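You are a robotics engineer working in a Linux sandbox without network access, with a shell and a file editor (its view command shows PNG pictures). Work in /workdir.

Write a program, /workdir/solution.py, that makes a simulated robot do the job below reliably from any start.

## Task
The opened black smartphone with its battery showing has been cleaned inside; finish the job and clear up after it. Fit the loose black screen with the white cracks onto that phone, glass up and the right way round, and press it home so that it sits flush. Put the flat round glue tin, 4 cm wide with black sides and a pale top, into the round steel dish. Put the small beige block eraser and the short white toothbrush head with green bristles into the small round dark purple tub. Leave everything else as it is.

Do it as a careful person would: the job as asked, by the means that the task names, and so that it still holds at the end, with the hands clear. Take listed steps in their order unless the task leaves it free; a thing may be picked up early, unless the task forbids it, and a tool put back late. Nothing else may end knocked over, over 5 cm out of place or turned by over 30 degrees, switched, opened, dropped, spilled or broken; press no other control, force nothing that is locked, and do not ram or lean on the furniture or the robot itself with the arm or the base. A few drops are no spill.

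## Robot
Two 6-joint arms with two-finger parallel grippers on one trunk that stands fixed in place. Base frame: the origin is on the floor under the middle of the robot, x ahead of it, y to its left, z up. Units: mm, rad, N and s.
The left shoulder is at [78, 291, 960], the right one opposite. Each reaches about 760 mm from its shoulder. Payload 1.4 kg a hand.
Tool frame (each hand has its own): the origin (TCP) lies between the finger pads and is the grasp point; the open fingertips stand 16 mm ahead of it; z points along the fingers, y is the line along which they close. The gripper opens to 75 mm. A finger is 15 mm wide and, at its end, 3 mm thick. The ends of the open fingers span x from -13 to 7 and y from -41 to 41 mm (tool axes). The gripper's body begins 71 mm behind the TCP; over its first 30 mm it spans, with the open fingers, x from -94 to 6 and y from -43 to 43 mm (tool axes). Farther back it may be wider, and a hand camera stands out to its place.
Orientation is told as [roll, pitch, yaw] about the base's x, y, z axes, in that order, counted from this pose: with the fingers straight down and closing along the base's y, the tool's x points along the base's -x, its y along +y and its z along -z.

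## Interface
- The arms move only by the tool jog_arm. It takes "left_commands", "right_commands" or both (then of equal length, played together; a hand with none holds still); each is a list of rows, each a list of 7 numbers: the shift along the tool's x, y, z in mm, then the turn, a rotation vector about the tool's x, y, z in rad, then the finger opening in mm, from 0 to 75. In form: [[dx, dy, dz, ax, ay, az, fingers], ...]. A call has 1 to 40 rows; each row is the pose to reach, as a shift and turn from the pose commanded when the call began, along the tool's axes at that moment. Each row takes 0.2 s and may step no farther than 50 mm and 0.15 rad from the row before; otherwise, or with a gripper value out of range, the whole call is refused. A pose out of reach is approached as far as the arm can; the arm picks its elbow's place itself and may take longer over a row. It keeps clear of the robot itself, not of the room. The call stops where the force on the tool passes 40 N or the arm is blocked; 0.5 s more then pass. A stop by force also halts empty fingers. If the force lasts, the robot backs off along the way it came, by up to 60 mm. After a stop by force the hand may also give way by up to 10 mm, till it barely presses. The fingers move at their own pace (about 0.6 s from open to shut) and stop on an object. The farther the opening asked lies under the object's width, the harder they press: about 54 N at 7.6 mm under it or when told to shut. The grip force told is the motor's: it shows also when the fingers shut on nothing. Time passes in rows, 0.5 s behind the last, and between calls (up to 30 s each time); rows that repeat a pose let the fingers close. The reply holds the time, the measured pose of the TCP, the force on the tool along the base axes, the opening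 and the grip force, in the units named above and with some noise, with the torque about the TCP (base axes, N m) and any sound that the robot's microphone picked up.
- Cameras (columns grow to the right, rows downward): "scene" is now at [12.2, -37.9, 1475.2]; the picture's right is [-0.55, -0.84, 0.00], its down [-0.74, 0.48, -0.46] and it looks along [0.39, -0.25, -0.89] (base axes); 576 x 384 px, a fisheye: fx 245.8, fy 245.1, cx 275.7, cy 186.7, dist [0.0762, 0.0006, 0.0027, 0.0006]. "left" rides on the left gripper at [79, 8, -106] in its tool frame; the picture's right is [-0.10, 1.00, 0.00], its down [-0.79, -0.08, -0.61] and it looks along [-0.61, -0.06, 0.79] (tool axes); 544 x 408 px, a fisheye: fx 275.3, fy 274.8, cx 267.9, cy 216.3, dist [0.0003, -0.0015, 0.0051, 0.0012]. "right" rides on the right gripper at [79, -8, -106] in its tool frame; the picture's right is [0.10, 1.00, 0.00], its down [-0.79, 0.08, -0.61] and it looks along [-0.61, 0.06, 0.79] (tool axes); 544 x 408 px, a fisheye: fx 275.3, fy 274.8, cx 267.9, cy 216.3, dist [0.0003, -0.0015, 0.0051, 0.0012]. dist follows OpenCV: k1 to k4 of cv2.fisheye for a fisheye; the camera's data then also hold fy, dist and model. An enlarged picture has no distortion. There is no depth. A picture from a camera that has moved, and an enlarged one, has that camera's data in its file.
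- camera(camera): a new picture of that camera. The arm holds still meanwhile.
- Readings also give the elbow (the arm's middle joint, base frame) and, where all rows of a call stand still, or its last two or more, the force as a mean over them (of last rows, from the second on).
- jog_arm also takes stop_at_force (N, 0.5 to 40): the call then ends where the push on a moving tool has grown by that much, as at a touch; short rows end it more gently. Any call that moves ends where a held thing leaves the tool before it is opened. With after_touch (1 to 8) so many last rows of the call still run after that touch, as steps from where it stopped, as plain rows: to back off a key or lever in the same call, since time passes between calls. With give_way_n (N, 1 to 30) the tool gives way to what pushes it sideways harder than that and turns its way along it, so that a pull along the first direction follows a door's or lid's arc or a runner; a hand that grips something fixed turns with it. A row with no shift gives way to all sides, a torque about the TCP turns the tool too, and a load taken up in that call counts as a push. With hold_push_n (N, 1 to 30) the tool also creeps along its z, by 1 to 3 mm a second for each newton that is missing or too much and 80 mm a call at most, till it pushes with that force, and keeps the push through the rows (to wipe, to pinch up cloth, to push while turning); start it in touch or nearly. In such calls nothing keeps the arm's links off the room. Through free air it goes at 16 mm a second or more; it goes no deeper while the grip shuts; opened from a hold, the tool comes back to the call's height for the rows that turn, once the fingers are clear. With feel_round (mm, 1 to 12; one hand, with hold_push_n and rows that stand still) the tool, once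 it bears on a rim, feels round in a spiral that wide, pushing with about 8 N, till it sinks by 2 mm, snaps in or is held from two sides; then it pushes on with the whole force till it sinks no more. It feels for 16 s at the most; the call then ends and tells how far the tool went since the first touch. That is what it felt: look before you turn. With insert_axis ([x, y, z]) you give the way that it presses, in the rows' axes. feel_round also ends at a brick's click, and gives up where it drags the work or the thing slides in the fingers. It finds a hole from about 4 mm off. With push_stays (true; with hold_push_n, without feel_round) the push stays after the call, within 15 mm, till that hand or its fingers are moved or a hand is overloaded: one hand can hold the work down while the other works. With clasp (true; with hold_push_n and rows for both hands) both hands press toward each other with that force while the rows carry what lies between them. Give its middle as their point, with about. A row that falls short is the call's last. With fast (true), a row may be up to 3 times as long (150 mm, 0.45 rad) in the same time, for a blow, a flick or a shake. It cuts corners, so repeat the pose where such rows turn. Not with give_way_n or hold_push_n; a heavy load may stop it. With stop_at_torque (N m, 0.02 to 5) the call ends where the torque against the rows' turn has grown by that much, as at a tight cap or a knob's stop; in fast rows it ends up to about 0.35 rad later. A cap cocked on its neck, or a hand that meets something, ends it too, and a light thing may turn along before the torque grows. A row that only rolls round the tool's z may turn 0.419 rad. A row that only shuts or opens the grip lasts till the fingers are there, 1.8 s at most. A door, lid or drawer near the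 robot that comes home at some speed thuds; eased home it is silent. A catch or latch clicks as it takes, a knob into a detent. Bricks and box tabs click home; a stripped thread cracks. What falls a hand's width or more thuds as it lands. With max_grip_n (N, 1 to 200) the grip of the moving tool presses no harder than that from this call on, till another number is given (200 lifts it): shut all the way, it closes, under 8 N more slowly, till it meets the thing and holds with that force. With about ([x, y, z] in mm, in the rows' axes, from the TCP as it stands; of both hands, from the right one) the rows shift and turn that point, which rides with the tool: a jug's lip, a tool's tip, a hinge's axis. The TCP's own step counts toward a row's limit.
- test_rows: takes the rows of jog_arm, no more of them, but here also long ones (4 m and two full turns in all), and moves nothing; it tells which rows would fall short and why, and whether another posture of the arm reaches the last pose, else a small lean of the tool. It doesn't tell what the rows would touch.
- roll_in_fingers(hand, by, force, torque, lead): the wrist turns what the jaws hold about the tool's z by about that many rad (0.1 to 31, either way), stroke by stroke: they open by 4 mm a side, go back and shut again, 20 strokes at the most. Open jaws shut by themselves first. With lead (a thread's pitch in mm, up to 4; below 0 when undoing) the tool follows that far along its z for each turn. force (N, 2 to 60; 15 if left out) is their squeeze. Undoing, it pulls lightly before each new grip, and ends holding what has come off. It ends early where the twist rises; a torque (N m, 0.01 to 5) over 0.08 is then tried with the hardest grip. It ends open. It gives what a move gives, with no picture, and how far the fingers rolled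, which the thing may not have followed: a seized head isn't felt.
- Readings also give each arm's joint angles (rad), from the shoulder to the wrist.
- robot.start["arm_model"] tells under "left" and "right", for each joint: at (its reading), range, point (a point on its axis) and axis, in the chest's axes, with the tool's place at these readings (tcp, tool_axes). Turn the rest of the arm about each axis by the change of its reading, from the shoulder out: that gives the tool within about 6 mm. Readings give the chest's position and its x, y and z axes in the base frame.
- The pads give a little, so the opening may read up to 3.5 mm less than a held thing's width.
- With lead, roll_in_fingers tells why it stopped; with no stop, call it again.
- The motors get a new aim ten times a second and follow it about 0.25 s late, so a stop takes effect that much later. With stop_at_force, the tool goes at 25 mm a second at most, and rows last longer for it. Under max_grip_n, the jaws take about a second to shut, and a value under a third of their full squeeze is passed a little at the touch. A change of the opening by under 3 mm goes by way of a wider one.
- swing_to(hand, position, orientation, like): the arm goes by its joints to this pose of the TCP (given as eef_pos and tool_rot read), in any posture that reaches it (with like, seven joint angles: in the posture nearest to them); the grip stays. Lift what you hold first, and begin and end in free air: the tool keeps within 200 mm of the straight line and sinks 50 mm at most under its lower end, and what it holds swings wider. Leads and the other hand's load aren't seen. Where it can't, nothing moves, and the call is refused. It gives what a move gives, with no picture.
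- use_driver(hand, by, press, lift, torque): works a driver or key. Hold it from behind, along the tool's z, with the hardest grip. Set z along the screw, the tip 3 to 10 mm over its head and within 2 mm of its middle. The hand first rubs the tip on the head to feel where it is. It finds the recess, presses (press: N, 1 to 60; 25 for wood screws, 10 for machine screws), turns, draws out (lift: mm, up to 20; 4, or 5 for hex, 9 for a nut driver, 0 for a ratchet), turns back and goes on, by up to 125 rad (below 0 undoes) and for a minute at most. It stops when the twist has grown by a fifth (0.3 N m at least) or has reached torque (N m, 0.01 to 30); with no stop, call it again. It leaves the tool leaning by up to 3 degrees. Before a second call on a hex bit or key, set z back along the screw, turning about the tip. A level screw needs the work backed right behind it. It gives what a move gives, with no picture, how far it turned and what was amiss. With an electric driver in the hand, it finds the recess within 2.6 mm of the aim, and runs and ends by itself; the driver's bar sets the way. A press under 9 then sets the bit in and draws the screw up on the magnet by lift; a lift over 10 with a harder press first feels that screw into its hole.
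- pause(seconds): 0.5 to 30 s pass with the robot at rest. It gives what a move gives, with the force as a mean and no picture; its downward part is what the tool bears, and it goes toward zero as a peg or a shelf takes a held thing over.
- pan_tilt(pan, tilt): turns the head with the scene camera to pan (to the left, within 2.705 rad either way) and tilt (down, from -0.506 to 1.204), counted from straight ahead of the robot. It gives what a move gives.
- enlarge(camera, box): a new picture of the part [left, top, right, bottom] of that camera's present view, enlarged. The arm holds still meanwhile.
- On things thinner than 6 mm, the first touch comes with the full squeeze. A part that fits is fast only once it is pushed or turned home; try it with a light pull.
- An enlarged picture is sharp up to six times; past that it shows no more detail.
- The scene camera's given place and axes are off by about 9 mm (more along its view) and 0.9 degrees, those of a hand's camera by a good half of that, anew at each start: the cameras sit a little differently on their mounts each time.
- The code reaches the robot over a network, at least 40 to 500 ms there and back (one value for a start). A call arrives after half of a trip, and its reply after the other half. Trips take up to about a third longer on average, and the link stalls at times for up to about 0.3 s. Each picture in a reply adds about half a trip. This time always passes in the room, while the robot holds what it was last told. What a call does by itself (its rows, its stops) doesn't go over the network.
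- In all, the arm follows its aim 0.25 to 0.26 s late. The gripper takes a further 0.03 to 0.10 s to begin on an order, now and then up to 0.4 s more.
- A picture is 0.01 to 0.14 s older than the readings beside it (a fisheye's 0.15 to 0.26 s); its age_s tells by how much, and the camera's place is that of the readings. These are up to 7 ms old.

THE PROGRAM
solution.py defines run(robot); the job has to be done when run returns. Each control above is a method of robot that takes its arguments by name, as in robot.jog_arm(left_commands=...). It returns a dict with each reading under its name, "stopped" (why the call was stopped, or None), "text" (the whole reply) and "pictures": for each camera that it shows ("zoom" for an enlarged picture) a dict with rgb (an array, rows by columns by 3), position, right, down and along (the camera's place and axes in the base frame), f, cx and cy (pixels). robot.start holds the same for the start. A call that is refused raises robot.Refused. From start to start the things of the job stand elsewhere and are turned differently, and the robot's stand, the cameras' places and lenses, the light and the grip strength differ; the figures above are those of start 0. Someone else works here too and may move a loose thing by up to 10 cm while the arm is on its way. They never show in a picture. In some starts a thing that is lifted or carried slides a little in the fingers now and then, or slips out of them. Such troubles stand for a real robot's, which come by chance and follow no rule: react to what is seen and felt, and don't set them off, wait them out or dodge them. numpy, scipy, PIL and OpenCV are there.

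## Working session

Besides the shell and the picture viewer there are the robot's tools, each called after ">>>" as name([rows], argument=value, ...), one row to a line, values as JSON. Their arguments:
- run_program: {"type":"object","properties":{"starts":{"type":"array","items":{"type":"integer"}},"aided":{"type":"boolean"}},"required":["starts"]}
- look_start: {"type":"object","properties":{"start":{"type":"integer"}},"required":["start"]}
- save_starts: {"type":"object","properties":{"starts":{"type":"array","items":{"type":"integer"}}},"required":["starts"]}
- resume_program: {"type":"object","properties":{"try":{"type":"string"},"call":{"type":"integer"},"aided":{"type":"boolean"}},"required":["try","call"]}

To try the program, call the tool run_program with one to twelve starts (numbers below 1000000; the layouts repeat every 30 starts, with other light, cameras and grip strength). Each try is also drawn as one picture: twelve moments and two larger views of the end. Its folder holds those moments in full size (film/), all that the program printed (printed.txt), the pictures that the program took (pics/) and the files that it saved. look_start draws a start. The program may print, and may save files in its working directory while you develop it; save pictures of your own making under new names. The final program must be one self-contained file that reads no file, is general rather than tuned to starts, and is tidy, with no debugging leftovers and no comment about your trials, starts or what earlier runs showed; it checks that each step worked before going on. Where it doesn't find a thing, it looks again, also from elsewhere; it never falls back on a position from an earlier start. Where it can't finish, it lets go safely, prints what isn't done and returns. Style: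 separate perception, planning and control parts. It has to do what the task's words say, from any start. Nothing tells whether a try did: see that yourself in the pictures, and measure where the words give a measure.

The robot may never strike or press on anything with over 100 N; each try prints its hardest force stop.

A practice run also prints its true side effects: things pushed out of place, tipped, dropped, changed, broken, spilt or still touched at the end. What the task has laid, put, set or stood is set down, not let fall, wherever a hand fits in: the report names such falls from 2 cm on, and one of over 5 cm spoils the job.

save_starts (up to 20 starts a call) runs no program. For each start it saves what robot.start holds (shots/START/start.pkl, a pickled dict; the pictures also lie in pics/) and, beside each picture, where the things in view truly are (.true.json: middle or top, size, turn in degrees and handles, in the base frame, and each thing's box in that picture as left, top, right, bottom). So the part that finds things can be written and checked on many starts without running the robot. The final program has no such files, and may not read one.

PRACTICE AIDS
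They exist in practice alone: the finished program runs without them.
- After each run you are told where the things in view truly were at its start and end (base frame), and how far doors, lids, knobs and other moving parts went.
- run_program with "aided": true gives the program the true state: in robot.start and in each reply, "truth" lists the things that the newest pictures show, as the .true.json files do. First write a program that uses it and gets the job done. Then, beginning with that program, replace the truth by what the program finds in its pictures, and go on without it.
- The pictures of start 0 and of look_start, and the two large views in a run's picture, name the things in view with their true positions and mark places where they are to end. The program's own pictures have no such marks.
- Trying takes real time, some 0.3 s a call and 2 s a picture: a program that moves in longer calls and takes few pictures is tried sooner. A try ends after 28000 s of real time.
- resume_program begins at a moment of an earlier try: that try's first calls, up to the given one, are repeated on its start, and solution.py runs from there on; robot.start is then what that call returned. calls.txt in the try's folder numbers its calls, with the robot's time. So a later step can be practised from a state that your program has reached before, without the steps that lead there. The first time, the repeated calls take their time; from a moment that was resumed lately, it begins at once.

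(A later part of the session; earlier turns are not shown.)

```bash
cd /workdir; cat parts/p0*.py parts/p1*.py parts/p2*.py parts/p3*.py
```

```text
import itertools
from dataclasses import dataclass

import cv2
import numpy as np
from scipy.ndimage import gaussian_filter1d, map_coordinates
from scipy.optimize import least_squares
from scipy.spatial.transform import Rotation


# ======================================================================
# Geometry
# ======================================================================

DOWN = np.diag([-1.0, 1.0, -1.0])


def pose(rotation=None, position=(0, 0, 0)):
    result = np.eye(4)
    if rotation is not None:
        result[:3, :3] = rotation
    result[:3, 3] = position
    return result


def inverse(frame):
    return pose(frame[:3, :3].T, -frame[:3, :3].T @ frame[:3, 3])


def turn(vector):
    return cv2.Rodrigues(np.asarray(vector, float))[0]


def turn_vector(rotation):
    return Rotation.from_matrix(rotation).as_rotvec()


def step(six):
    """The pose made of a shift (first three numbers) and a rotation vector."""
    return pose(turn(six[3:]), six[:3])


def apply(frame, points):
    return np.asarray(points, float) @ frame[:3, :3].T + frame[:3, 3]


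def level(x, y, z, yaw=0.0):
    return pose(turn([0, 0, yaw]), (x, y, z))


def raised(frame, height):
    return pose(frame[:3, :3], frame[:3, 3] + [0, 0, height])


def distance(a, b):
    """How far apart two poses are, in mm; a turn counts as the sweep of a long lever."""
    return max(np.linalg.norm(b[:3, 3] - a[:3, 3]), 250 * np.linalg.norm(turn_vector(b[:3, :3] @ a[:3, :3].T)))


def between(a, b, part):
    spin = turn_vector(b[:3, :3] @ a[:3, :3].T)
    return pose(turn(spin * part) @ a[:3, :3], a[:3, 3] + (b[:3, 3] - a[:3, 3]) * part)


def yaw_of(frame):
    return float(np.arctan2(frame[1, 0], frame[0, 0]))


def wrap(angle, period=2 * np.pi):
    return (angle + period / 2) % period - period / 2


def heading(angle):
    return np.array([np.cos(angle), np.sin(angle), 0.0])


def pointing(yaw, tilt=0.0, lean=0.0):
    """Tool axes: fingers down, tilted forward about the closing line, leant sideways, then yawed."""
    return turn([0, 0, yaw]) @ turn([lean, 0, 0]) @ turn([0, -tilt, 0]) @ DOWN


# ======================================================================
# Perception: cameras
# ======================================================================

class View:
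    """A picture with its lens and the camera's pose."""

    def __init__(self, picture):
        self.rgb = np.asarray(picture["rgb"], np.uint8)
        self.focal = np.array([picture["f"], picture.get("fy", picture["f"])], float)
        self.dist = picture.get("dist") if picture.get("model") == "fisheye" else None
        self.centre = np.array([picture["cx"], picture["cy"]], float) - (0 if self.dist is None else 0.5)
        axes = np.array([picture["right"], picture["down"], picture["along"]], float).T
        self.pose = pose(Rotation.from_matrix(axes).as_matrix(), picture["position"])
        self.usable = np.ones(self.rgb.shape[:2], np.uint8)

    def _bend(self, angle):
        return 1 + sum(k * angle ** (2 * i + 2) for i, k in enumerate(self.dist))

    def pixels(self, local):
        """Pixels of points given in the camera's own axes."""
        if self.dist is None:
            flat = local[..., :2] / np.maximum(local[..., 2:], 1e-3)
        else:
            radius = np.maximum(np.hypot(local[..., 0], local[..., 1]), 1e-9)
            angle = np.arctan2(radius, local[..., 2])
            flat = local[..., :2] * (angle * self._bend(angle) / radius)[..., None]
        return flat * self.focal + self.centre

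    def project(self, points):
        return self.pixels(apply(inverse(self.pose), points))

    def rays(self, pixels):
        """Unit directions of pixels in the camera's own axes."""
        flat = (np.asarray(pixels, float) - self.centre) / self.focal
        radius = np.maximum(np.linalg.norm(flat, axis=-1, keepdims=True), 1e-9)
        if self.dist is None:
            angle = np.arctan(radius)
        else:
            angle = radius
            for _ in range(12):
                angle = radius / self._bend(angle)
        return np.concatenate([flat / radius * np.sin(angle), np.cos(angle)], axis=-1)

    def on_plane(self, pixels, z):
        rays = self.rays(pixels) @ self.pose[:3, :3].T
        return self.pose[:3, 3] + rays * ((z - self.pose[2, 3]) / rays[..., 2])[..., None]

    def sees(self, pixels):
        height, width = self.usable.shape
        u, v = np.round(np.clip(pixels, -1, 1e4)).astype(int).T
        inside = (u > 0) & (u < width - 1) & (v > 0) & (v < height - 1)
        return inside & (self.usable[np.clip(v, 0, height - 1), np.clip(u, 0, width - 1)] > 0)

    def colours(self, pixels):
        where = [pixels[..., 1], pixels[..., 0]]
        return np.stack([map_coordinates(self.rgb[..., c], where, order=1, mode="nearest", output=float)
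                         for c in range(3)], axis=-1)


class Plan:
    """The bench as seen from straight above: views laid out on the level plane at height z."""

    def __init__(self, views, centre, half, z, grain):
        self.z, self.grain = z, grain
        half = np.broadcast_to(half, 2)
        self.origin = np.asarray(centre[:2], float) - half
        columns, rows = np.round(2 * half / grain).astype(int)
        self.points = self.places(np.stack(np.meshgrid(np.arange(columns), np.arange(rows)), axis=-1))
        total, weights = np.zeros((rows, columns, 3), np.float32), np.zeros((rows, columns), np.float32)
        for view in views:
            pixels = view.project(self.points).astype(np.float32)
            inside = cv2.distanceTransform(np.pad(view.usable, 1), cv2.DIST_L2, 3)[1:-1, 1:-1]
            weight = cv2.remap(np.clip(inside - 2, 0, 25), pixels, None, cv2.INTER_LINEAR)
            span = np.median(np.linalg.norm(np.diff(pixels, axis=1), axis=2)[weight[:, 1:] > 0]) if weight[:, 1:].any() else 0
            rgb = cv2.GaussianBlur(view.rgb, (0, 0), 0.4 * span) if span > 1.3 else view.rgb
            total += cv2.remap(rgb, pixels, None, cv2.INTER_LINEAR) * weight[..., None]
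            weights += weight
        self.seen = weights > 0
        self.rgb = total / np.maximum(weights, 1e-6)[..., None]

    def places(self, cells):
        flat = self.origin + np.asarray(cells, float) * self.grain
        return np.concatenate([flat, np.full(flat.shape[:-1] + (1,), self.z)], axis=-1)

    def cells(self, points):
        return (np.asarray(points, float)[..., :2] - self.origin) / self.grain


# ======================================================================
# Perception: fitting known outlines to edges
# ======================================================================

class Outline:
    """Points along a thing's visible edges, with the way along and the way out at each."""

    def __init__(self, points, along, outward):
        self.points, self.along, self.outward = (np.asarray(a, float) for a in (points, along, outward))

    @classmethod
    def polyline(cls, corners, outward, spacing=1.5):
        points, along = [], []
        for a, b in zip(np.asarray(corners, float), np.asarray(corners, float)[1:]):
            count = max(1, int(np.linalg.norm(b - a) / spacing))
            points += [a + (b - a) * (i + 0.5) / count for i in range(count)]
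            along += [(b - a) / np.linalg.norm(b - a)] * count
        return cls(points, along, [outward] * len(points))

    @classmethod
    def ellipse(cls, length, width, count=96):
        angle = np.linspace(0, 2 * np.pi, count, endpoint=False)
        c, s, zero = np.cos(angle), np.sin(angle), np.zeros(count)
        return cls(np.c_[c * length / 2, s * width / 2, zero], np.c_[-s, c, zero], np.c_[c, s, zero])

    @classmethod
    def rectangle(cls, length, width, corner):
        """The four straight sides of a rectangle with rounded corners."""
        a, b = length / 2, width / 2
        sides = []
        for sign in (1, -1):
            sides.append(cls.polyline([(corner - a, sign * b, 0), (a - corner, sign * b, 0)], (0, sign, 0), 2.0))
            sides.append(cls.polyline([(sign * a, corner - b, 0), (sign * a, b - corner, 0)], (sign, 0, 0), 1.0))
        return cls.joined(sides)

    @classmethod
    def joined(cls, parts):
        return cls(*(np.vstack([getattr(p, name) for p in parts]) for name in ("points", "along", "outward")))

    def where(self, keep):
        return Outline(self.points[keep], self.along[keep], self.outward[keep])


def find_edges(view, outline, frame, reach, outside):
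    """Seeks the edge near each point of an outline whose pose in the camera's axes is frame.

    outside maps colours to a number that rises when leaving the thing; with None, any edge counts.
    Returns the edge's pixel, its normal, its strength, and whether the point is in view.
    """
    spot = view.pixels(apply(frame, outline.points))
    along = view.pixels(apply(frame, outline.points + 0.2 * outline.along)) - spot
    along /= np.linalg.norm(along, axis=1, keepdims=True) + 1e-9
    normal = along[:, ::-1] * [1, -1]
    outward = view.pixels(apply(frame, outline.points + 0.2 * outline.outward)) - spot
    normal *= np.where(np.sum(normal * outward, axis=1) < 0, -1, 1)[:, None]
    offsets = np.arange(-reach - 3, reach + 3.01, 0.5)
    lines = spot[:, None] + offsets[:, None] * normal[:, None]
    colours = np.mean([view.colours(lines + side * along[:, None]) for side in (-1.2, 0, 1.2)], axis=0)
    if outside is None:
        slope = np.linalg.norm(gaussian_filter1d(colours, 2.0, axis=1, order=1), axis=2)
    else:
        slope = gaussian_filter1d(outside(colours), 2.0, axis=1, order=1)
    nearness = np.where(np.abs(offsets) <= reach, 1 - 0.5 * (offsets / reach) ** 2, 0)
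    best = np.clip(np.argmax(slope * nearness, axis=1), 1, len(offsets) - 2)
    rows = np.arange(len(best))
    before, peak, after = slope[rows, best - 1], slope[rows, best], slope[rows, best + 1]
    shift = np.clip(0.5 * (before - after) / np.minimum(before - 2 * peak + after, -1e-6), -1, 1)
    edge = spot + (offsets[best] + 0.5 * shift)[:, None] * normal
    return edge, normal, peak, view.sees(spot) & view.sees(edge)


def fit_outline(sightings, frame, spread, reaches, outside, least=1.5):
    """Moves a thing's pose till its outline lies on the edges in (view, outline) pairs.

    spread says how far the pose may be off, as a shift and turn in the thing's own axes;
    reaches are the search widths in mm. Returns the pose and the share of the outline found.
    """
    change = np.zeros(6)
    cameras = [inverse(view.pose) @ frame for view, _ in sightings]
    share = 0.0
    for reach in reaches:
        found, shown = [], 0
        for camera, (view, outline) in zip(cameras, sightings):
            scale = view.focal[0] / np.linalg.norm(apply(camera, outline.points), axis=1).mean()
            edge, normal, strength, seen = find_edges(
                view, outline, camera @ step(change), max(reach * scale, 2.0), outside)
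            good = seen & (strength > least)
            shown += seen.sum()
            found.append((view, camera, outline.points[good], edge[good], normal[good], scale))
        if sum(len(item[2]) for item in found) < 12:
            return frame, 0.0

        def misses(six):
            return np.concatenate([np.sum((view.pixels(apply(camera @ step(six), points)) - edge) * normal, axis=1)
                                   for view, camera, points, edge, normal, _ in found])

        noise = np.concatenate([np.full(len(item[2]), max(0.4, 0.1 * reach * item[5])) for item in found])
        for _ in range(4):
            weight = 1 / (3 * noise * np.sqrt(1 + (misses(change) / (2 * noise)) ** 2) ** 2)
            change = least_squares(lambda six: np.r_[misses(six) * weight, six / spread], change,
                                   x_scale=spread, max_nfev=3).x
        share = float(np.sum(np.abs(misses(change)) < 1.2) / max(shown, 1))
    return frame @ step(change), share


def brightness(colours):
    return colours.mean(axis=-1)


def cyanness(colours):
    return (colours[..., 1] + colours[..., 2]) / 2 - colours[..., 0]


# ======================================================================
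# Perception: where a hand truly is
# ======================================================================

MAT = 763.0
CLUTTER = MAT + 2.0

# Silhouette of a finger in the tool's axes: (x, z) along the back edge of its
# pad, and (thickness, z) along the outer edge of its front.
FINGER_BACK = [(-4.8, 16), (-12.7, 8), (-22.5, -5), (-32.0, -20), (-42.0, -35)]
FINGER_SIDE = [(2.9, 14), (7.6, -12.9), (12.5, -25), (20.8, -45)]
FINGER_FRONT, FINGER_END, FINGER_BEVEL = 7.0, 16.0, 0.45


def finger_outline(opening):
    parts = []
    for side in (1, -1):
        pad = side * (opening / 2 + FINGER_BEVEL)
        back = [(FINGER_FRONT - 2, pad, FINGER_END)] + [(x, pad, z) for x, z in FINGER_BACK]
        outer = [(FINGER_FRONT, side * (opening / 2 + y), z) for y, z in FINGER_SIDE]
        end = [(FINGER_FRONT - 1.05, side * (opening / 2 + y), FINGER_END) for y in (0.3, 2.2)]
        parts += [Outline.polyline(back, (0, -side, 0)), Outline.polyline(outer, (0, side, 0)),
                  Outline.polyline(end, (0, 0, 1), 0.3)]
    return Outline.joined(parts)


def blank(view, points, margin=4):
    """Marks the hull of points, given in the camera's axes, as not showing the bench."""
    edges = np.vstack([np.linspace(a, b, 6) for a in points for b in points])
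    if view.dist is None:
        edges = edges[edges[:, 2] > 8]
    hull = cv2.convexHull(np.clip(view.pixels(edges), -5000, 5000).astype(np.int32))
    cv2.fillConvexPoly(view.usable, hull, 0)
    cv2.polylines(view.usable, [hull], True, 0, max(1, int(margin * view.focal[0] / 140)))


def blank_gripper(view, mount, opening):
    """Blanks the fingers and the gripper's body in a hand camera's view; mount is the camera in the tool."""
    solids = [[(x, y, z) for x in (-94, 6) for y in (-75, 75) for z in (-68, -90)]]
    for side in (1, -1):
        for thickness, low, back, high in ((3, 16, -24, -13), (8, -13, -80, -70)):
            wide = 8 if high > -20 else 32
            solids.append([(x, side * (opening / 2 + y), low) for x in (7, -13 if low > 0 else -28) for y in (0, thickness)]
                          + [(x, side * (opening / 2 + y), high) for x in (7, back - 4) for y in (0, wide)])
    for solid in solids:
        blank(view, apply(inverse(mount), solid))
    if view.dist is not None:
        height, width = view.usable.shape
        u, v = np.meshgrid(np.arange(width), np.arange(height))
        view.usable[np.hypot(u - view.centre[0], v - view.centre[1]) > view.focal[0]] = 0


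def flattened(plan):
    """A plan's colours with slow changes of light taken out."""
    seen = plan.seen.astype(np.float32)
    root = np.sqrt(plan.rgb + 4) * seen[..., None]
    mean = cv2.GaussianBlur(root, (0, 0), 6 / plan.grain) / (cv2.GaussianBlur(seen, (0, 0), 6 / plan.grain) + 1e-4)[..., None]
    return cv2.GaussianBlur((root - mean) * seen[..., None], (0, 0), 0.7)


class BenchMap:
    """The head camera's plan of the bench, against which hand cameras find their true pose."""

    GRAIN = 0.7

    def __init__(self, views, centre, half):
        self.eye = views[0].pose[:3, 3]
        self.plan = Plan(views, centre, half, CLUTTER, self.GRAIN)
        self.detail = flattened(self.plan)

    def _matches(self, view, reach, patch, count):
        """Pairs of a pixel in the view and the place on the map that looks the same."""
        ahead = view.pose[:3, 3] + 0.4 * (view.pose[2, 3] - MAT) * view.pose[:3, 2]
        local = Plan([view], ahead, min(260, 130 + 0.6 * (view.pose[2, 3] - MAT)), CLUTTER, self.GRAIN)
        detail = flattened(local)
        half, reach = int(patch / self.GRAIN), int(reach / self.GRAIN) + 1
        clear = cv2.erode(local.seen.astype(np.uint8), np.ones((2 * half + 3,) * 2, np.uint8), borderValue=0)
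        corners = cv2.goodFeaturesToTrack(detail.sum(axis=2), count, 0.002, 0.8 * half, mask=clear, blockSize=half)
        pixels, places = [], []
        for u, v in np.zeros((0, 2), int) if corners is None else corners.reshape(-1, 2).astype(int):
            place = local.places((u, v))
            a, b = np.round(self.plan.cells(place)).astype(int)
            left, top = max(a - half - reach, 0), max(b - half - reach, 0)
            window = self.detail[top:max(b + half + reach + 1, 0), left:max(a + half + reach + 1, 0)]
            if min(window.shape[:2]) < 2 * half + 4:
                continue
            score = cv2.matchTemplate(window, detail[v - half:v + half + 1, u - half:u + half + 1], cv2.TM_CCOEFF_NORMED)
            j, i = np.unravel_index(np.argmax(score), score.shape)
            if score[j, i] < 0.55 or not (0 < i < score.shape[1] - 1 and 0 < j < score.shape[0] - 1):
                continue
            near = score[j - 1:j + 2, i - 1:i + 2]
            slope = np.array([near[1, 2] - near[1, 0], near[2, 1] - near[0, 1]]) / 2
            twist = (near[2, 2] - near[2, 0] - near[0, 2] + near[0, 0]) / 4
            bend = np.array([[near[1, 2] - 2 * near[1, 1] + near[1, 0], twist],
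                             [twist, near[2, 1] - 2 * near[1, 1] + near[0, 1]]])
            if np.linalg.eigvalsh(bend)[1] > -0.004:
                continue
            cell = np.array([left + i + half, top + j + half]) - np.clip(np.linalg.solve(bend, slope), -1, 1)
            pixels.append(view.project(place))
            places.append(self.plan.places(cell))
        return np.array(pixels).reshape(-1, 2), np.array(places).reshape(-1, 3)

    def _misses(self, camera, rays, places):
        """How far matches miss across their line of parallax, and the height that explains the rest."""
        rays = rays @ camera[:3, :3].T
        slopes = rays[:, :2] / rays[:, 2:]
        miss = camera[:2, 3] + slopes * (CLUTTER - camera[2, 3]) - places[:, :2]
        parallax = (places[:, :2] - self.eye[:2]) / (CLUTTER - self.eye[2]) - slopes
        size = np.linalg.norm(parallax, axis=1) + 1e-6
        across = (miss[:, 0] * parallax[:, 1] - miss[:, 1] * parallax[:, 0]) / size
        return across, np.sum(miss * parallax, axis=1) / size, size

    def locate(self, view):
        """Corrects a hand view's pose; tells how many matches agree with it."""
        start, agreeing = view.pose.copy(), 0
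        spread = np.array([15, 15, 6, 0.06, 0.06, 0.06])
        for reach, patch, noise in ((42, 16, 2.0), (9, 10, 0.7), (6, 7, 0.3)):
            pixels, places = self._matches(view, reach, patch, 120 if reach > 10 else 300)
            if reach > 10 and len(pixels) >= 8:
                seen = view.on_plane(pixels, CLUTTER)[:, :2].copy()
                _, keep = cv2.estimateAffine2D(seen, places[:, :2].copy(), ransacReprojThreshold=5.0)
                pixels, places = pixels[keep.ravel() > 0], places[keep.ravel() > 0]
            if len(pixels) < 8:
                view.pose = start
                return 0
            rays = view.rays(pixels)

            def scaled(six):
                across, along, size = self._misses(start @ step(six), rays, places)
                return np.r_[across / noise, along / np.hypot(noise, 2.5 * size), six / spread]

            guess = inverse(start) @ view.pose
            fit = least_squares(scaled, np.r_[guess[:3, 3], turn_vector(guess[:3, :3])], x_scale=spread, loss="soft_l1")
            fit = least_squares(scaled, fit.x, x_scale=spread, loss="cauchy")
            view.pose = start @ step(fit.x)
            agreeing = int(np.sum(np.abs(fit.fun[:-6]).reshape(2, -1).max(axis=0) < 2))
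        self.last = (pixels, places, self._misses(view.pose, rays, places))  #dbg
        return agreeing
```

```bash
cd /workdir; cat parts/p4*.py
```

```text
# ======================================================================
# Perception: finding the things of the job
# ======================================================================

PHONE_SIZE, PHONE_TOP = (157.8, 72.35), MAT + 7
SCREEN_SIZE, SCREEN_TOP = (155.8, 70.2), MAT + 3.3
TIN_WIDTH, TIN_LID, TIN_HEIGHT = 42.0, 38.0, 11.0
TUB_RADIUS, TUB_FLOOR, TUB_RIM = 33.0, MAT + 5, MAT + 34
DISH_RADIUS, DISH_FLOOR, DISH_RIM = 74.5, MAT + 21, MAT + 49
ERASER_WIDTH, ERASER_HEIGHT = 24.0, 9.0
BRUSH_LENGTH, BRUSH_NECK = 63.0, 7.0

PHONE_OUTLINE = Outline.rectangle(*PHONE_SIZE, 11)
SCREEN_OUTLINE = Outline.rectangle(*SCREEN_SIZE, 11)
SLIDING = np.array([8, 8, 1e-3, 1e-5, 1e-5, 1e-5])


def ramp(values, low, high):
    return np.clip((values - low) / (high - low), 0, 1).astype(np.float32)


def colour_cast(views):
    """The colour of grey things and the brightness of the mat in some views."""
    pixels = np.vstack([view.rgb[::3, ::3][view.usable[::3, ::3] > 0] for view in views]).astype(float)
    high, low = pixels.max(axis=1), pixels.min(axis=1)
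    grey = pixels[(high - low < 0.22 * high) & (high > 45) & (high < 240)]
    tint = np.median(grey / grey.mean(axis=1, keepdims=True), axis=0) if len(grey) > 200 else np.ones(3)
    mat = pixels[pixels[:, 0] < 0.55 * pixels[:, 1], 1]
    return tint * (np.percentile(mat, 65) if len(mat) > 200 else 150.0)


class Tones(Plan):
    """A plan that tells, from 0 to 1, how much each spot looks like each material."""

    def __init__(self, views, centre, half, z, grain):
        super().__init__(views, centre, half, z, grain)
        rgb = self.rgb / colour_cast(views)
        red, green, blue = np.moveaxis(rgb / (rgb.max(axis=2, keepdims=True) + 0.12), 2, 0)
        self.value = rgb.mean(axis=2).astype(np.float32)
        self.bench = ramp(blue - red, 0.2, 0.38)
        self.dark = ramp(self.value, 0.55, 0.35)
        self.pale = ramp(self.value, 0.65, 0.9) * ramp(blue - red, 0.25, 0.12)
        self.purple = ramp((red + blue) / 2 - green, 0.02, 0.07) * self.dark
        self.green = ramp(green - np.maximum(red, blue), 0.01, 0.09)
        self.orange = ramp(red - blue, 0.25, 0.4) * ramp(red - green, 0.08, 0.18)
        yellow = (red + green) / 2 - blue
        self.beige = (ramp(yellow, 0.02, 0.06) * ramp(yellow, 0.34, 0.24) * ramp(np.abs(red - green), 0.13, 0.07)
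                      * ramp(self.value, 0.25, 0.4))
        fine = np.log(self.value + 0.15)
        self.busy = ramp(np.abs(cv2.GaussianBlur(fine, (0, 0), 0.6 / grain) - cv2.GaussianBlur(fine, (0, 0), 1.8 / grain)), 0.02, 0.06)

    def mean(self, tone, shape, frame):
        """The mean of a tone over a shape that lies at a pose."""
        local = apply(inverse(frame), self.points)
        inside = shape(local[..., 0], local[..., 1]) & self.seen
        return float(tone[inside].mean()) if inside.any() else 0.0

    def search(self, parts, size, yaws=(0.0,), count=1):
        """The poses at which most of each (tone, shape) part shows that tone, best first, with their scores."""
        steps = np.arange(-int(size / self.grain), int(size / self.grain) + 1) * self.grain
        x, y = np.meshgrid(steps, steps)
        seen = self.seen.astype(np.float32)
        tones = [tone * seen + 0.4 * (1 - seen) for tone, _ in parts]
        best, best_yaw = np.zeros(seen.shape, np.float32), np.zeros(seen.shape)
        for yaw in yaws:
            score = 1.0
            for tone, (_, shape) in zip(tones, parts):
                kernel = shape(x * np.cos(yaw) + y * np.sin(yaw), y * np.cos(yaw) - x * np.sin(yaw)).astype(np.float32)
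                score = score * cv2.filter2D(tone, -1, kernel / kernel.sum(), borderType=cv2.BORDER_REPLICATE)
            best_yaw[score > best] = yaw
            best = np.maximum(best, score)
        found = []
        for _ in range(count):
            v, u = np.unravel_index(np.argmax(best), best.shape)
            found.append((level(*self.places((u, v)), best_yaw[v, u]), float(best[v, u])))
            cv2.circle(best, (int(u), int(v)), int(0.4 * size / self.grain), 0, -1)
        return found


def ring(inner, outer):
    return lambda x, y: (np.hypot(x, y) >= inner) & (np.hypot(x, y) <= outer)


def arc(inner, outer, quarter):
    return lambda x, y: ring(inner, outer)(x, y) & (np.abs(wrap(np.arctan2(y, x) - quarter * np.pi / 2)) <= np.pi / 4)


def patch(back, front, right, left):
    return lambda x, y: (x >= back) & (x <= front) & (y >= right) & (y <= left)


def border(size, inner, outer):
    """A band along the edge of a rectangle with round corners; distances count outward."""
    def shape(x, y):
        distance = box_distance(x, y, size[0] - 18, size[1] - 18) - 9
        return (distance >= inner) & (distance <= outer)
    return shape


def box_distance(x, y, length, width):
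    x, y = np.abs(x) - length / 2, np.abs(y) - width / 2
    return np.hypot(np.maximum(x, 0), np.maximum(y, 0)) + np.minimum(np.maximum(x, y), 0)


def corners(frame, size):
    return apply(frame, [(a * size[0] / 2, b * size[1] / 2, 0) for a in (-1, 1) for b in (-1, 1)])


def laid_flat(frame, z):
    return level(*frame[:2, 3], z, yaw_of(frame))


def slab_kind(views, frame):
    """Tells the opened phone from the cracked screen, and turns the pose so that x points to its top end."""
    tones = Tones(views, frame[:3, 3], 90, frame[2, 3], 0.6)
    flipped = frame @ level(0, 0, 0, np.pi)
    left, right = (tones.mean(tones.busy, patch(-62, 62, 6, 30), f) for f in (frame, flipped))
    if min(left, right) > 0.2:
        low, high = (tones.mean(tones.orange, patch(-75, -50, -32, 32), f) for f in (frame, flipped))
        return "phone" if max(low, high) > 0.02 else None, frame if low > high else flipped
    cracked = max(left, right) > max(0.08, 3 * min(left, right))
    return "screen" if cracked else None, frame if left > right else flipped


def far_sides(outline, frame, views):
    """The part of a phone's outline whose side wall is turned away from the cameras."""
    eye = apply(inverse(frame), views[0].pose[:3, 3])
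    return outline.where(outline.outward @ eye < 0.25 * eye[2])


def find_slabs(views, centre, half, height_error=2.0):
    """The opened phone and the cracked screen, by name, as far as they show."""
    tones = Tones(views, centre, half, PHONE_TOP - 2, 1.5)
    parts = [(1 - tones.bench, border(SCREEN_SIZE, -4, 0)), (1 - tones.bench, border(SCREEN_SIZE, -40, -4)),
             (tones.bench, border(SCREEN_SIZE, 1, 5))]
    found = {}
    for frame, score in tones.search(parts, 92, np.radians(np.arange(0, 180, 3)), 5):
        kind, frame = slab_kind(views, frame)
        if kind is None or kind in found or score < 0.35:
            continue
        outline = far_sides(PHONE_OUTLINE if kind == "phone" else SCREEN_OUTLINE, frame, views)
        frame, share = fit_outline([(view, outline) for view in views], frame,
                                   np.array([5, 5, height_error, 0.004, 0.004, 0.05]), (6, 3, 1.5, 1.5), cyanness)
        KEEP('slab', kind, score, share)  #dbg
        if share > 0.55:
            found[kind] = frame
    return found


def find_tin(views, centre, half, z):
    """The middle of the tin's lid: a pale disc in a thin dark ring."""
    tones = Tones(views, centre, half, z, 0.8)
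    brightest = cv2.dilate(cv2.GaussianBlur(tones.value, (0, 0), 0.8), np.ones((9, 9)))
    shade = ramp(1 - tones.value / (brightest + 0.01), 0.15, 0.4)
    lid = ramp(tones.value, 0.5, 0.75) * (1 - tones.bench) * (1 - shade)
    parts = [(lid, ring(0, 13)), (lid, ring(14, 18))] + [(shade, arc(19.5, 21, k)) for k in range(4)]
    frame, score = tones.search(parts, 24)[0]
    lid = [(view, Outline.ellipse(TIN_LID, TIN_LID, 64)) for view in views]
    return fit_outline(lid, frame, SLIDING, (1.5,), lambda colours: -brightness(colours))[0], score


def find_tub(views, centre, half, z):
    """The middle of the tub's rim."""
    tones = Tones(views, centre, half, z, 1.0)
    parts = [(tones.purple, ring(29, 32.5)), (1 - tones.purple, ring(33.5, 37)), (1 - tones.bench, ring(0, 29))]
    frame, score = tones.search(parts, 40)[0]
    rim = far_sides(Outline.ellipse(2 * TUB_RADIUS, 2 * TUB_RADIUS), frame, views)
    return fit_outline([(view, rim) for view in views], frame, SLIDING, (7, 3, 1.5), cyanness)[0], score


def find_dish(views, centre, half, z):
    """The middle of the dish's rim."""
    tones = Tones(views, centre, half, z, 1.0)
    steel = 1 - tones.bench
    parts = [(steel, ring(DISH_RADIUS - 7, DISH_RADIUS - 1)), (steel, ring(0, DISH_RADIUS - 7)),
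             (1 - steel, ring(DISH_RADIUS + 1, DISH_RADIUS + 6)), (tones.busy, ring(DISH_RADIUS - 2, DISH_RADIUS + 1))]
    return tones.search(parts, DISH_RADIUS + 8)[0]


def find_eraser(views, centre, half, z):
    """The middle of the eraser's top: a beige blob that ends on all sides."""
    tones = Tones(views, centre, half, z, 0.8)
    disc = cv2.getStructuringElement(cv2.MORPH_ELLIPSE, (13, 13))
    solid = cv2.morphologyEx(cv2.GaussianBlur(tones.beige, (0, 0), 0.8), cv2.MORPH_OPEN, disc)
    parts = [(solid, ring(0, 6)), (solid, ring(6, 10)), (0.5 + 0.5 * tones.bench, ring(15, 22))]
    frame, score = tones.search(parts + [(1 - solid, arc(17, 21, k)) for k in range(4)], 24)[0]
    lit = ramp(tones.value / (tones.mean(tones.value, ring(0, 5), frame) + 0.01), 0.65, 0.8)
    top = cv2.morphologyEx(np.minimum(solid, cv2.GaussianBlur(lit, (0, 0), 1.0)), cv2.MORPH_OPEN, disc)
    for _ in range(3):
        weight = (ramp(top, 0.2, 0.5) + 1e-6) * (np.linalg.norm(tones.points - frame[:3, 3], axis=-1) < 17)
        frame = pose(None, np.tensordot(weight, tones.points, 2) / weight.sum())
    KEEP('etop', np.dstack([tones.rgb, 255 * top]) if np.max(half) < 100 else None)  #dbg
    return frame, score


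def find_brush(views, centre, half, z):
    """The middle of the brush; the pose's x runs from the neck's end to the bristles."""
    yaws = np.radians(np.arange(0, 360, 10))
    for grain in (1.2, 0.5):
        tones = Tones(views, centre, half, z, grain)
        beside = lambda x, y: patch(-27, -2, 4.5, 8)(x, np.abs(y))
        parts = [(tones.pale, patch(-27, 3, -2.8, 2.8)), (1 - tones.pale, beside),
                 (tones.green, patch(9, 28, -6.5, 6.5)), (1 - tones.pale, patch(-35, -30, -3, 3))]
        frame, score = tones.search(parts, 38, yaws)[0]
        centre, half, yaws = frame[:3, 3], 45, yaw_of(frame) + np.radians(np.arange(-8, 9, 2))
    return frame, score


FINDERS = {"tin": (find_tin, MAT + TIN_HEIGHT, 0.3), "eraser": (find_eraser, MAT + ERASER_HEIGHT, 0.3),
           "brush": (find_brush, MAT + BRUSH_NECK / 2, 0.35), "tub": (find_tub, TUB_RIM, 0.25),
           "dish": (find_dish, DISH_RIM, 0.17)}


def find(name, views, centre, half, rises=(0,)):
    """The pose of a thing within half of centre, or None; rises are heights to try beside its usual one."""
    finder, z, least = FINDERS[name]
    frame, score = max((finder(views, centre, half, z + rise) for rise in rises), key=lambda found: found[1])
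    KEEP('find', name, frame, score)  #dbg
    return frame if score > least else None


def triangulate(frame, eye, other, other_eye, noise):
    """Joins two sightings of a thing; noise is their error along and across it.

    Returns its pose at the height that they agree on, and by how many times that error they still differ.
    """
    slope, other_slope = ((f[:3, 3] - e) / (f[2, 3] - e[2]) for f, e in ((frame, eye), (other, other_eye)))
    place = other[:3, 3] + (frame[2, 3] - other[2, 3]) * other_slope
    parallax, gap = ((frame[:3, :3].T @ v)[:2] / noise for v in (slope - other_slope, place - frame[:3, 3]))
    rise = np.clip(parallax @ gap / (parallax @ parallax + 1 / 16), -9, 12)
    return pose(other[:3, :3], place + rise * other_slope), float(np.linalg.norm(gap - rise * parallax))


class Survey:
    """What a set of overview pictures shows of the bench."""

    CENTRE, HALF = (510, 0), (250, 330)

    def __init__(self, views):
        self.views = views
        self.things = find_slabs(views, self.CENTRE, self.HALF)
        self.eye = views[0].pose[:3, 3]
        for name in FINDERS:
            frame = find(name, views, self.CENTRE, self.HALF)
            if frame is not None:
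                self.things[name] = frame
        self.map = BenchMap(views, self.CENTRE, self.HALF)
        self.tones = Tones(views, self.CENTRE, self.HALF, CLUTTER, 1.0)

    def holds(self, holder, name):
        """Whether a thing shows inside the dish or the tub."""
        if holder not in self.things:
            return False
        middle = self.things[holder][:3, 3]
        if name == "tin":
            tin = find("tin", self.views, middle, DISH_RADIUS, [DISH_FLOOR - MAT])
            return tin is not None and np.linalg.norm((tin[:3, 3] - middle)[:2]) < DISH_RADIUS - TIN_WIDTH / 2
        return tub_holds(self.views, self.things[holder], name)


def tub_holds(views, tub, name):
    """Whether enough of a thing's colour shows through the tub's opening."""
    tones = Tones(views, tub[:3, 3], TUB_RADIUS + 4, tub[2, 3], 0.6)
    tone, least = (tones.beige, 0.03) if name == "eraser" else (tones.green * ramp(tones.value, 0.15, 0.3), 0.01)
    share = tones.mean(cv2.morphologyEx(tone, cv2.MORPH_OPEN, np.ones((3, 3))), ring(0, TUB_RADIUS - 2), tub)
    SAY('holds', name, round(share, 3))  #dbg
    return share > least
```

```bash
cd /workdir; cat parts/p5*.py parts/p6*.py
```

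```text
# ======================================================================
# Planning: the arm's reach
# ======================================================================

class Arm:
    """Kinematics of one arm, from the model that the robot gives at the start."""

    def __init__(self, start, side):
        model = start["arm_model"][side]
        self.used = [i for i, (low, high) in enumerate(model["range"]) if high > low]
        chest = pose(Rotation.from_matrix(np.array(start["chest axes"]).T).as_matrix(), start["chest position"])
        self.at = np.array(model["at"])[self.used]
        self.limits = np.array(model["range"])[self.used]
        self.points = apply(chest, np.array(model["point"])[self.used])
        axes = np.array(model["axis"])[self.used] @ chest[:3, :3].T
        self.axes = axes / np.linalg.norm(axes, axis=1, keepdims=True)
        self.tool = chest @ pose(Rotation.from_matrix(np.array(model["tool_axes"]).T).as_matrix(), model["tcp"])

    def _chain(self, joints):
        rotation, shift, axes, points = np.eye(3), np.zeros(3), [], []
        for axis, point, angle in zip(self.axes, self.points, joints - self.at):
            axes.append(rotation @ axis)
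            points.append(rotation @ point + shift)
            rotation = rotation @ turn(axis * angle)
            shift = points[-1] - rotation @ point
        return pose(rotation, shift) @ self.tool, np.array(axes), np.array(points)

    def forward(self, joints):
        return self._chain(joints)[0]

    def jacobian(self, joints, lever):
        """The tool's pose, and how it shifts and turns (times lever) with each joint."""
        frame, axes, points = self._chain(joints)
        return frame, np.vstack([np.cross(axes, frame[:3, 3] - points).T, lever * axes.T])

    def solve(self, goal, seed=None):
        """Joint angles for a tool pose, and how far they fall short of it in mm."""
        if seed is None:
            away = goal[:3, 3] - self.points[0]
            seed = [np.arctan2(away[1], away[0]) * self.axes[0, 2], 0.7, 1.3, 1.0, np.pi / 2, 0.0]
        joints, short = np.array(seed, float), np.inf
        for _ in range(40):
            frame, jacobian = self.jacobian(joints, 200)
            miss = np.r_[goal[:3, 3] - frame[:3, 3], 200 * turn_vector(goal[:3, :3] @ frame[:3, :3].T)]
            short, before = np.linalg.norm(miss), short
            if short < 0.005 or abs(before - short) < 1e-3 * short:
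                break
            change = np.linalg.solve(jacobian.T @ jacobian + 16 * np.eye(6), jacobian.T @ miss)
            joints = np.clip(joints + change * min(1, 0.4 / np.abs(change).max()), *self.limits.T)
        return joints, short

    def ease(self, goal):
        """How far the joints stay from their ends at a pose, in rad; below 0 if it is out of reach."""
        joints, short = self.solve(goal)
        if short > 0.5:
            return -1.0
        room = np.minimum(joints - self.limits[:, 0], self.limits[:, 1] - joints)
        return float(np.min(room / [1, 1, 2.5, 1, 1, 1]))


# ======================================================================
# Planning: grips, releases and ways that keep clear of things
# ======================================================================

TOE, CAMERA = np.array([6.0, 0.0, 16.0]), np.array([79.0, 0.0, -106.0])


def grid(xs, ys, zs):
    return np.stack(np.meshgrid(xs, ys, zs), axis=-1).reshape(-1, 3)


def gripper_points(opening):
    """Points on the fingers, the gripper's body and its camera, in the tool's axes."""
    depths = np.array([16, 13, 10, 6, 2, -3, -8, -13, -19, -26, -35, -45])
    back = np.interp(-depths, [-z for _, z in FINGER_BACK], [x for x, _ in FINGER_BACK])
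    thick = np.interp(-depths, [-z for _, z in FINGER_SIDE], [y for y, _ in FINGER_SIDE])
    parts = [grid([-94, -45, 6], [-43, 0, 43], [-71]), grid([66, 92], [-22, 0, 22], [-93, -119]), grid([25, 45], [-15, 15], [-95])]
    for side in (1, -1):
        for x, y in ((FINGER_FRONT, 0), (FINGER_FRONT, thick), (back, 1.5), ((back + FINGER_FRONT) / 2, 0.75 * thick)):
            parts.append(np.stack(np.broadcast_arrays(x, side * (opening / 2 + y), depths), axis=1))
    return np.vstack(parts)


class Obstacles:
    """What stands on the bench, as upright solids: a distance in the plan and a height for each."""

    def __init__(self, survey, without):
        self.solids = {}
        for name, frame in survey.things.items():
            if name != without:
                self.put(name, frame)
        self.tones = survey.tones
        clutter = self.tones.bench < 0.5
        if without in survey.things:
            clutter &= self._shape(without, survey.things[without])(self.tones.points) > 4
        clutter = cv2.morphologyEx(clutter.astype(np.uint8), cv2.MORPH_OPEN, np.ones((3, 3)))
        self.free = cv2.distanceTransform(1 - clutter, cv2.DIST_L2, 3) * self.tones.grain

    def put(self, name, frame):
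        top = {"phone": 2, "screen": 1, "brush": 10, "eraser": 6, "dish": 4}.get(name, 1)
        self.solids[name] = self._shape(name, frame), frame[2, 3] + top

    @staticmethod
    def _shape(name, frame):
        def apart(points):
            x, y, _ = np.moveaxis(apply(inverse(frame), points), -1, 0)
            if name in ("phone", "screen"):
                return box_distance(x, y, *PHONE_SIZE)
            if name == "brush":
                return np.minimum(box_distance(x, y, BRUSH_LENGTH, BRUSH_NECK), box_distance(x - 18, y, 30, 14))
            middle, half = {"tin": (0, TIN_WIDTH / 2), "eraser": (0, 15), "tub": (TUB_RADIUS - 1.5, 1.5),
                            "dish": (DISH_RADIUS - 5, 6)}[name]
            return np.abs(np.hypot(x, y) - middle) - half
        return apart

    @staticmethod
    def _gap(apart, above):
        return np.hypot(np.maximum(apart, 0), np.maximum(above, 0)) + np.minimum(np.maximum(apart, above), 0)

    def clearance(self, points):
        """The least distance of points from the known things; the last axis but one lists the points."""
        gaps = [self._gap(shape(points), points[..., 2] - top).min(axis=-1) for shape, top in self.solids.values()]
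        return np.min(gaps, axis=0) if gaps else np.full(points.shape[:-2], 50.0)

    def clutter_clearance(self, points):
        """The least distance of points from the small things that lie about, taken to be low."""
        u, v = self.tones.cells(points).T
        apart = map_coordinates(self.free, [v, u], order=1, mode="nearest")
        return float(self._gap(apart, points[:, 2] - MAT - 6).min())

    def lift(self, points, margin):
        """How far points have to be raised to pass over everything."""
        needs = [np.max((top + margin - points[:, 2])[shape(points) < 1.5 * margin], initial=0)
                 for shape, top in self.solids.values()]
        return max([MAT + 8 + margin - points[:, 2].min(), 0] + needs)

    def way(self, start, goal, points, margin=9.0):
        """Poses that carry points, given in the tool's axes, low over the bench from start to goal."""
        count = int(distance(start, goal) / 12) + 2
        frames = [between(start, goal, part) for part in np.linspace(0, 1, count)]
        needs = np.array([self.lift(apply(frame, points), margin) for frame in frames])
        apart = np.abs(np.subtract.outer(np.arange(count), np.arange(count)))
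        return [raised(frame, lift) for frame, lift in zip(frames, np.max(needs - 8 * apart, axis=1))]


@dataclass
class Item:
    """A small thing to put away. Its places count from the pose that its finder gives."""

    name: str
    holder: str
    body: np.ndarray      # points on its surface
    width: float          # across the grip
    opening: float        # of the fingers on their way down
    depth: float          # of the fingertips below its pose
    holds: tuple          # where along its x it may be gripped
    dip: float            # how far its far end is lowered to go into the holder


def drum(width, height):
    return np.vstack([Outline.ellipse(width, width, 16).points - [0, 0, z] for z in (0, height)])


BRUSH_BODY = np.vstack([grid(np.linspace(-31, 3, 8), [-3.5, 3.5], [-3.5, 3.5]), grid([7, 19, 31], [-6, 6], [-3.5, 9])])
ITEMS = [Item("tin", "dish", drum(TIN_WIDTH, TIN_HEIGHT), TIN_WIDTH, 55, 8.5, (0,), 0.0),
         Item("eraser", "tub", drum(ERASER_WIDTH + 3, ERASER_HEIGHT), ERASER_WIDTH, 36, 6.0, (0,), 0.0),
         Item("brush", "tub", BRUSH_BODY, BRUSH_NECK, 18, 3.5, (-2, -7), 0.62)]
HOLDER_DEPTHS = {"dish": DISH_RIM - DISH_FLOOR, "tub": TUB_RIM - TUB_FLOOR}
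SPARE_OPENING = 9.0


@dataclass
class Transfer:
    """How one arm takes an item and sets it into its holder; the poses count from those things' places."""

    side: str
    hold: float
    grip_yaw: float
    grip_tilt: float
    release: np.ndarray
    merit: float


def grip_pose(item, frame, hold, yaw, tilt):
    """The tool's pose for a grip; yaw counts from the item's own."""
    rotation = pointing(yaw_of(frame) + yaw, tilt)
    return pose(rotation, apply(frame, [hold, 0, -item.depth]) - rotation @ TOE)


def look_height(tilt):
    """How far above a grip the hand hovers so that its camera looks down steeply enough."""
    ahead, _, height = pointing(0, tilt) @ (CAMERA - TOE)
    return max(26.0, 0.72 * abs(ahead) - height)


def outward(arm, frame):
    """The heading from an arm's shoulder to a pose."""
    away = frame[:3, 3] - arm.points[0]
    return float(np.arctan2(away[1], away[0]))


def reach_merit(arm, goal):
    ease = min(arm.ease(goal), arm.ease(raised(goal, 60)))
    return min(ease, 0.25) / 0.25 if ease > 0.07 else -np.inf


def best_grip(arm, item, frame, tilt, obstacles):
    """(merit, hold, yaw) of the best grip at a tilt."""
    ahead = outward(arm, frame) - yaw_of(frame)
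    yaws = (0, np.pi) if item.dip else ahead + np.linspace(-1.2, 1.2, 13)
    fingers, options = gripper_points(item.opening), []
    for hold, yaw in itertools.product(item.holds, yaws):
        goal = grip_pose(item, frame, hold, yaw, tilt)
        points = apply(goal, fingers)
        clear = obstacles.clearance(points)
        sight_lines = np.linspace(apply(raised(goal, look_height(tilt)), CAMERA), apply(frame, item.body[item.body[:, 2] >= 0]), 14)[:-2]
        merit = (min(clear, 12) / 6 + min(obstacles.clutter_clearance(points), 5) / 5 - 0.6 * abs(wrap(yaw - ahead))
                 - 0.8 * (1 - np.cos(yaw + yaw_of(frame)))
                 + min(obstacles.clearance(sight_lines.reshape(-1, 3)), 10) / 3)
        options.append((merit if clear > 1 else -np.inf, hold, yaw))
    reachable = [(merit + reach_merit(arm, grip_pose(item, frame, hold, yaw, tilt)), hold, yaw)
                 for merit, hold, yaw in sorted(options, reverse=True)[:6] if merit > -np.inf]
    return max(reachable, default=(-np.inf, 0, 0))


def best_release(arm, item, held, tilt, holder, obstacles):
    """(merit, tool pose) of the best way to set down what was gripped at a tilt; held is in the tool's axes."""
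    points = np.vstack([gripper_points(item.width + SPARE_OPENING), held])
    span = 22 if item.holder == "dish" else 12
    best = (-np.inf, None)
    for turned, change in itertools.product((0, -0.4, 0.4), (0, 0.12) if item.dip else (0, 0.15, -0.15, 0.3, -0.3)):
        yaw = outward(arm, holder) + turned
        rotation = pointing(yaw, tilt - item.dip + change)
        floor = holder[2, 3] - HOLDER_DEPTHS[item.holder] - (held @ rotation.T)[:, 2].min()
        offsets = grid(np.linspace(-span, span, 13), [0], [1.0, 4.0, 8.0, 12.0])
        middle = rotation @ (held.max(axis=0) + held.min(axis=0)) / 2
        places = np.r_[(holder[:3, 3] - middle)[:2], floor] + offsets @ turn([0, 0, yaw]).T
        clear = obstacles.clearance(places[:, None] + points @ rotation.T)
        wanted = -15 if item.holder == "dish" else 0
        merits = np.minimum(clear, 6) / 2 - offsets[:, 2] / 10 - np.abs(offsets[:, 0] - wanted) / 40
        choice = np.argmax(merits)
        merit = merits[choice] - 1.2 * abs(change) - abs(turned)
        if clear[choice] > 0.5 and merit + 1 > best[0]:
            goal = pose(rotation, places[choice])
            best = max(best, (merit + reach_merit(arm, goal), goal), key=lambda option: option[0])
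    return best


def plan_transfer(arms, item, survey, obstacles, failed):
    """The best way to put an item away with either arm, or None; ways like those that failed count less."""
    frame, holder = survey.things[item.name], survey.things[item.holder]
    plans = []
    for (side, arm), tilt in itertools.product(arms.items(), (0.2, 0.35, 0.5, 0.6, 0.7, 0.78)):
        merit, hold, yaw = best_grip(arm, item, frame, tilt, obstacles)
        if merit > -np.inf and tilt >= item.dip - 0.15:
            held = apply(inverse(grip_pose(item, frame, hold, yaw, tilt)) @ frame, item.body)
            more, release = best_release(arm, item, held, tilt, holder, obstacles)
            if more > -np.inf:
                merit += more - tilt - sum(plan.side == side and abs(plan.grip_tilt - tilt) < 0.05 for plan in failed)
                plans.append(Transfer(side, hold, yaw, tilt, inverse(holder) @ release, merit))
    return max(plans, key=lambda plan: plan.merit, default=None)


def over(frame, height, along=0.0, across=0.0, tilt=0.0):
    """The tool's pose with its fingertips at a height over a phone or screen, closing across it."""
    rotation = pointing(0, tilt)
    return frame @ pose(rotation, np.array([along, across, height]) - rotation @ [6 * np.sign(tilt), 0, 16])


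def plan_fitting(arms, screen, phone):
    """(side, end, tilt) for taking the screen to the phone; end turns their poses to the gripper's heading."""
    plans = []
    for tilt in (0.0, 0.2, 0.4):
        for (side, arm), yaw in itertools.product(arms.items(), (0, np.pi)):
            end = level(0, 0, 0, yaw)
            merit = min(reach_merit(arm, over(frame @ end, 0, tilt=tilt)) for frame in (screen, phone))
            if merit > -np.inf:
                plans.append((merit + 0.1 * min(arm.ease(over(phone @ end, 0, tilt=tilt)), 1) - 3 * tilt, (side, end, tilt)))
    return max(plans, key=lambda plan: plan[0], default=(0, None))[1]
```

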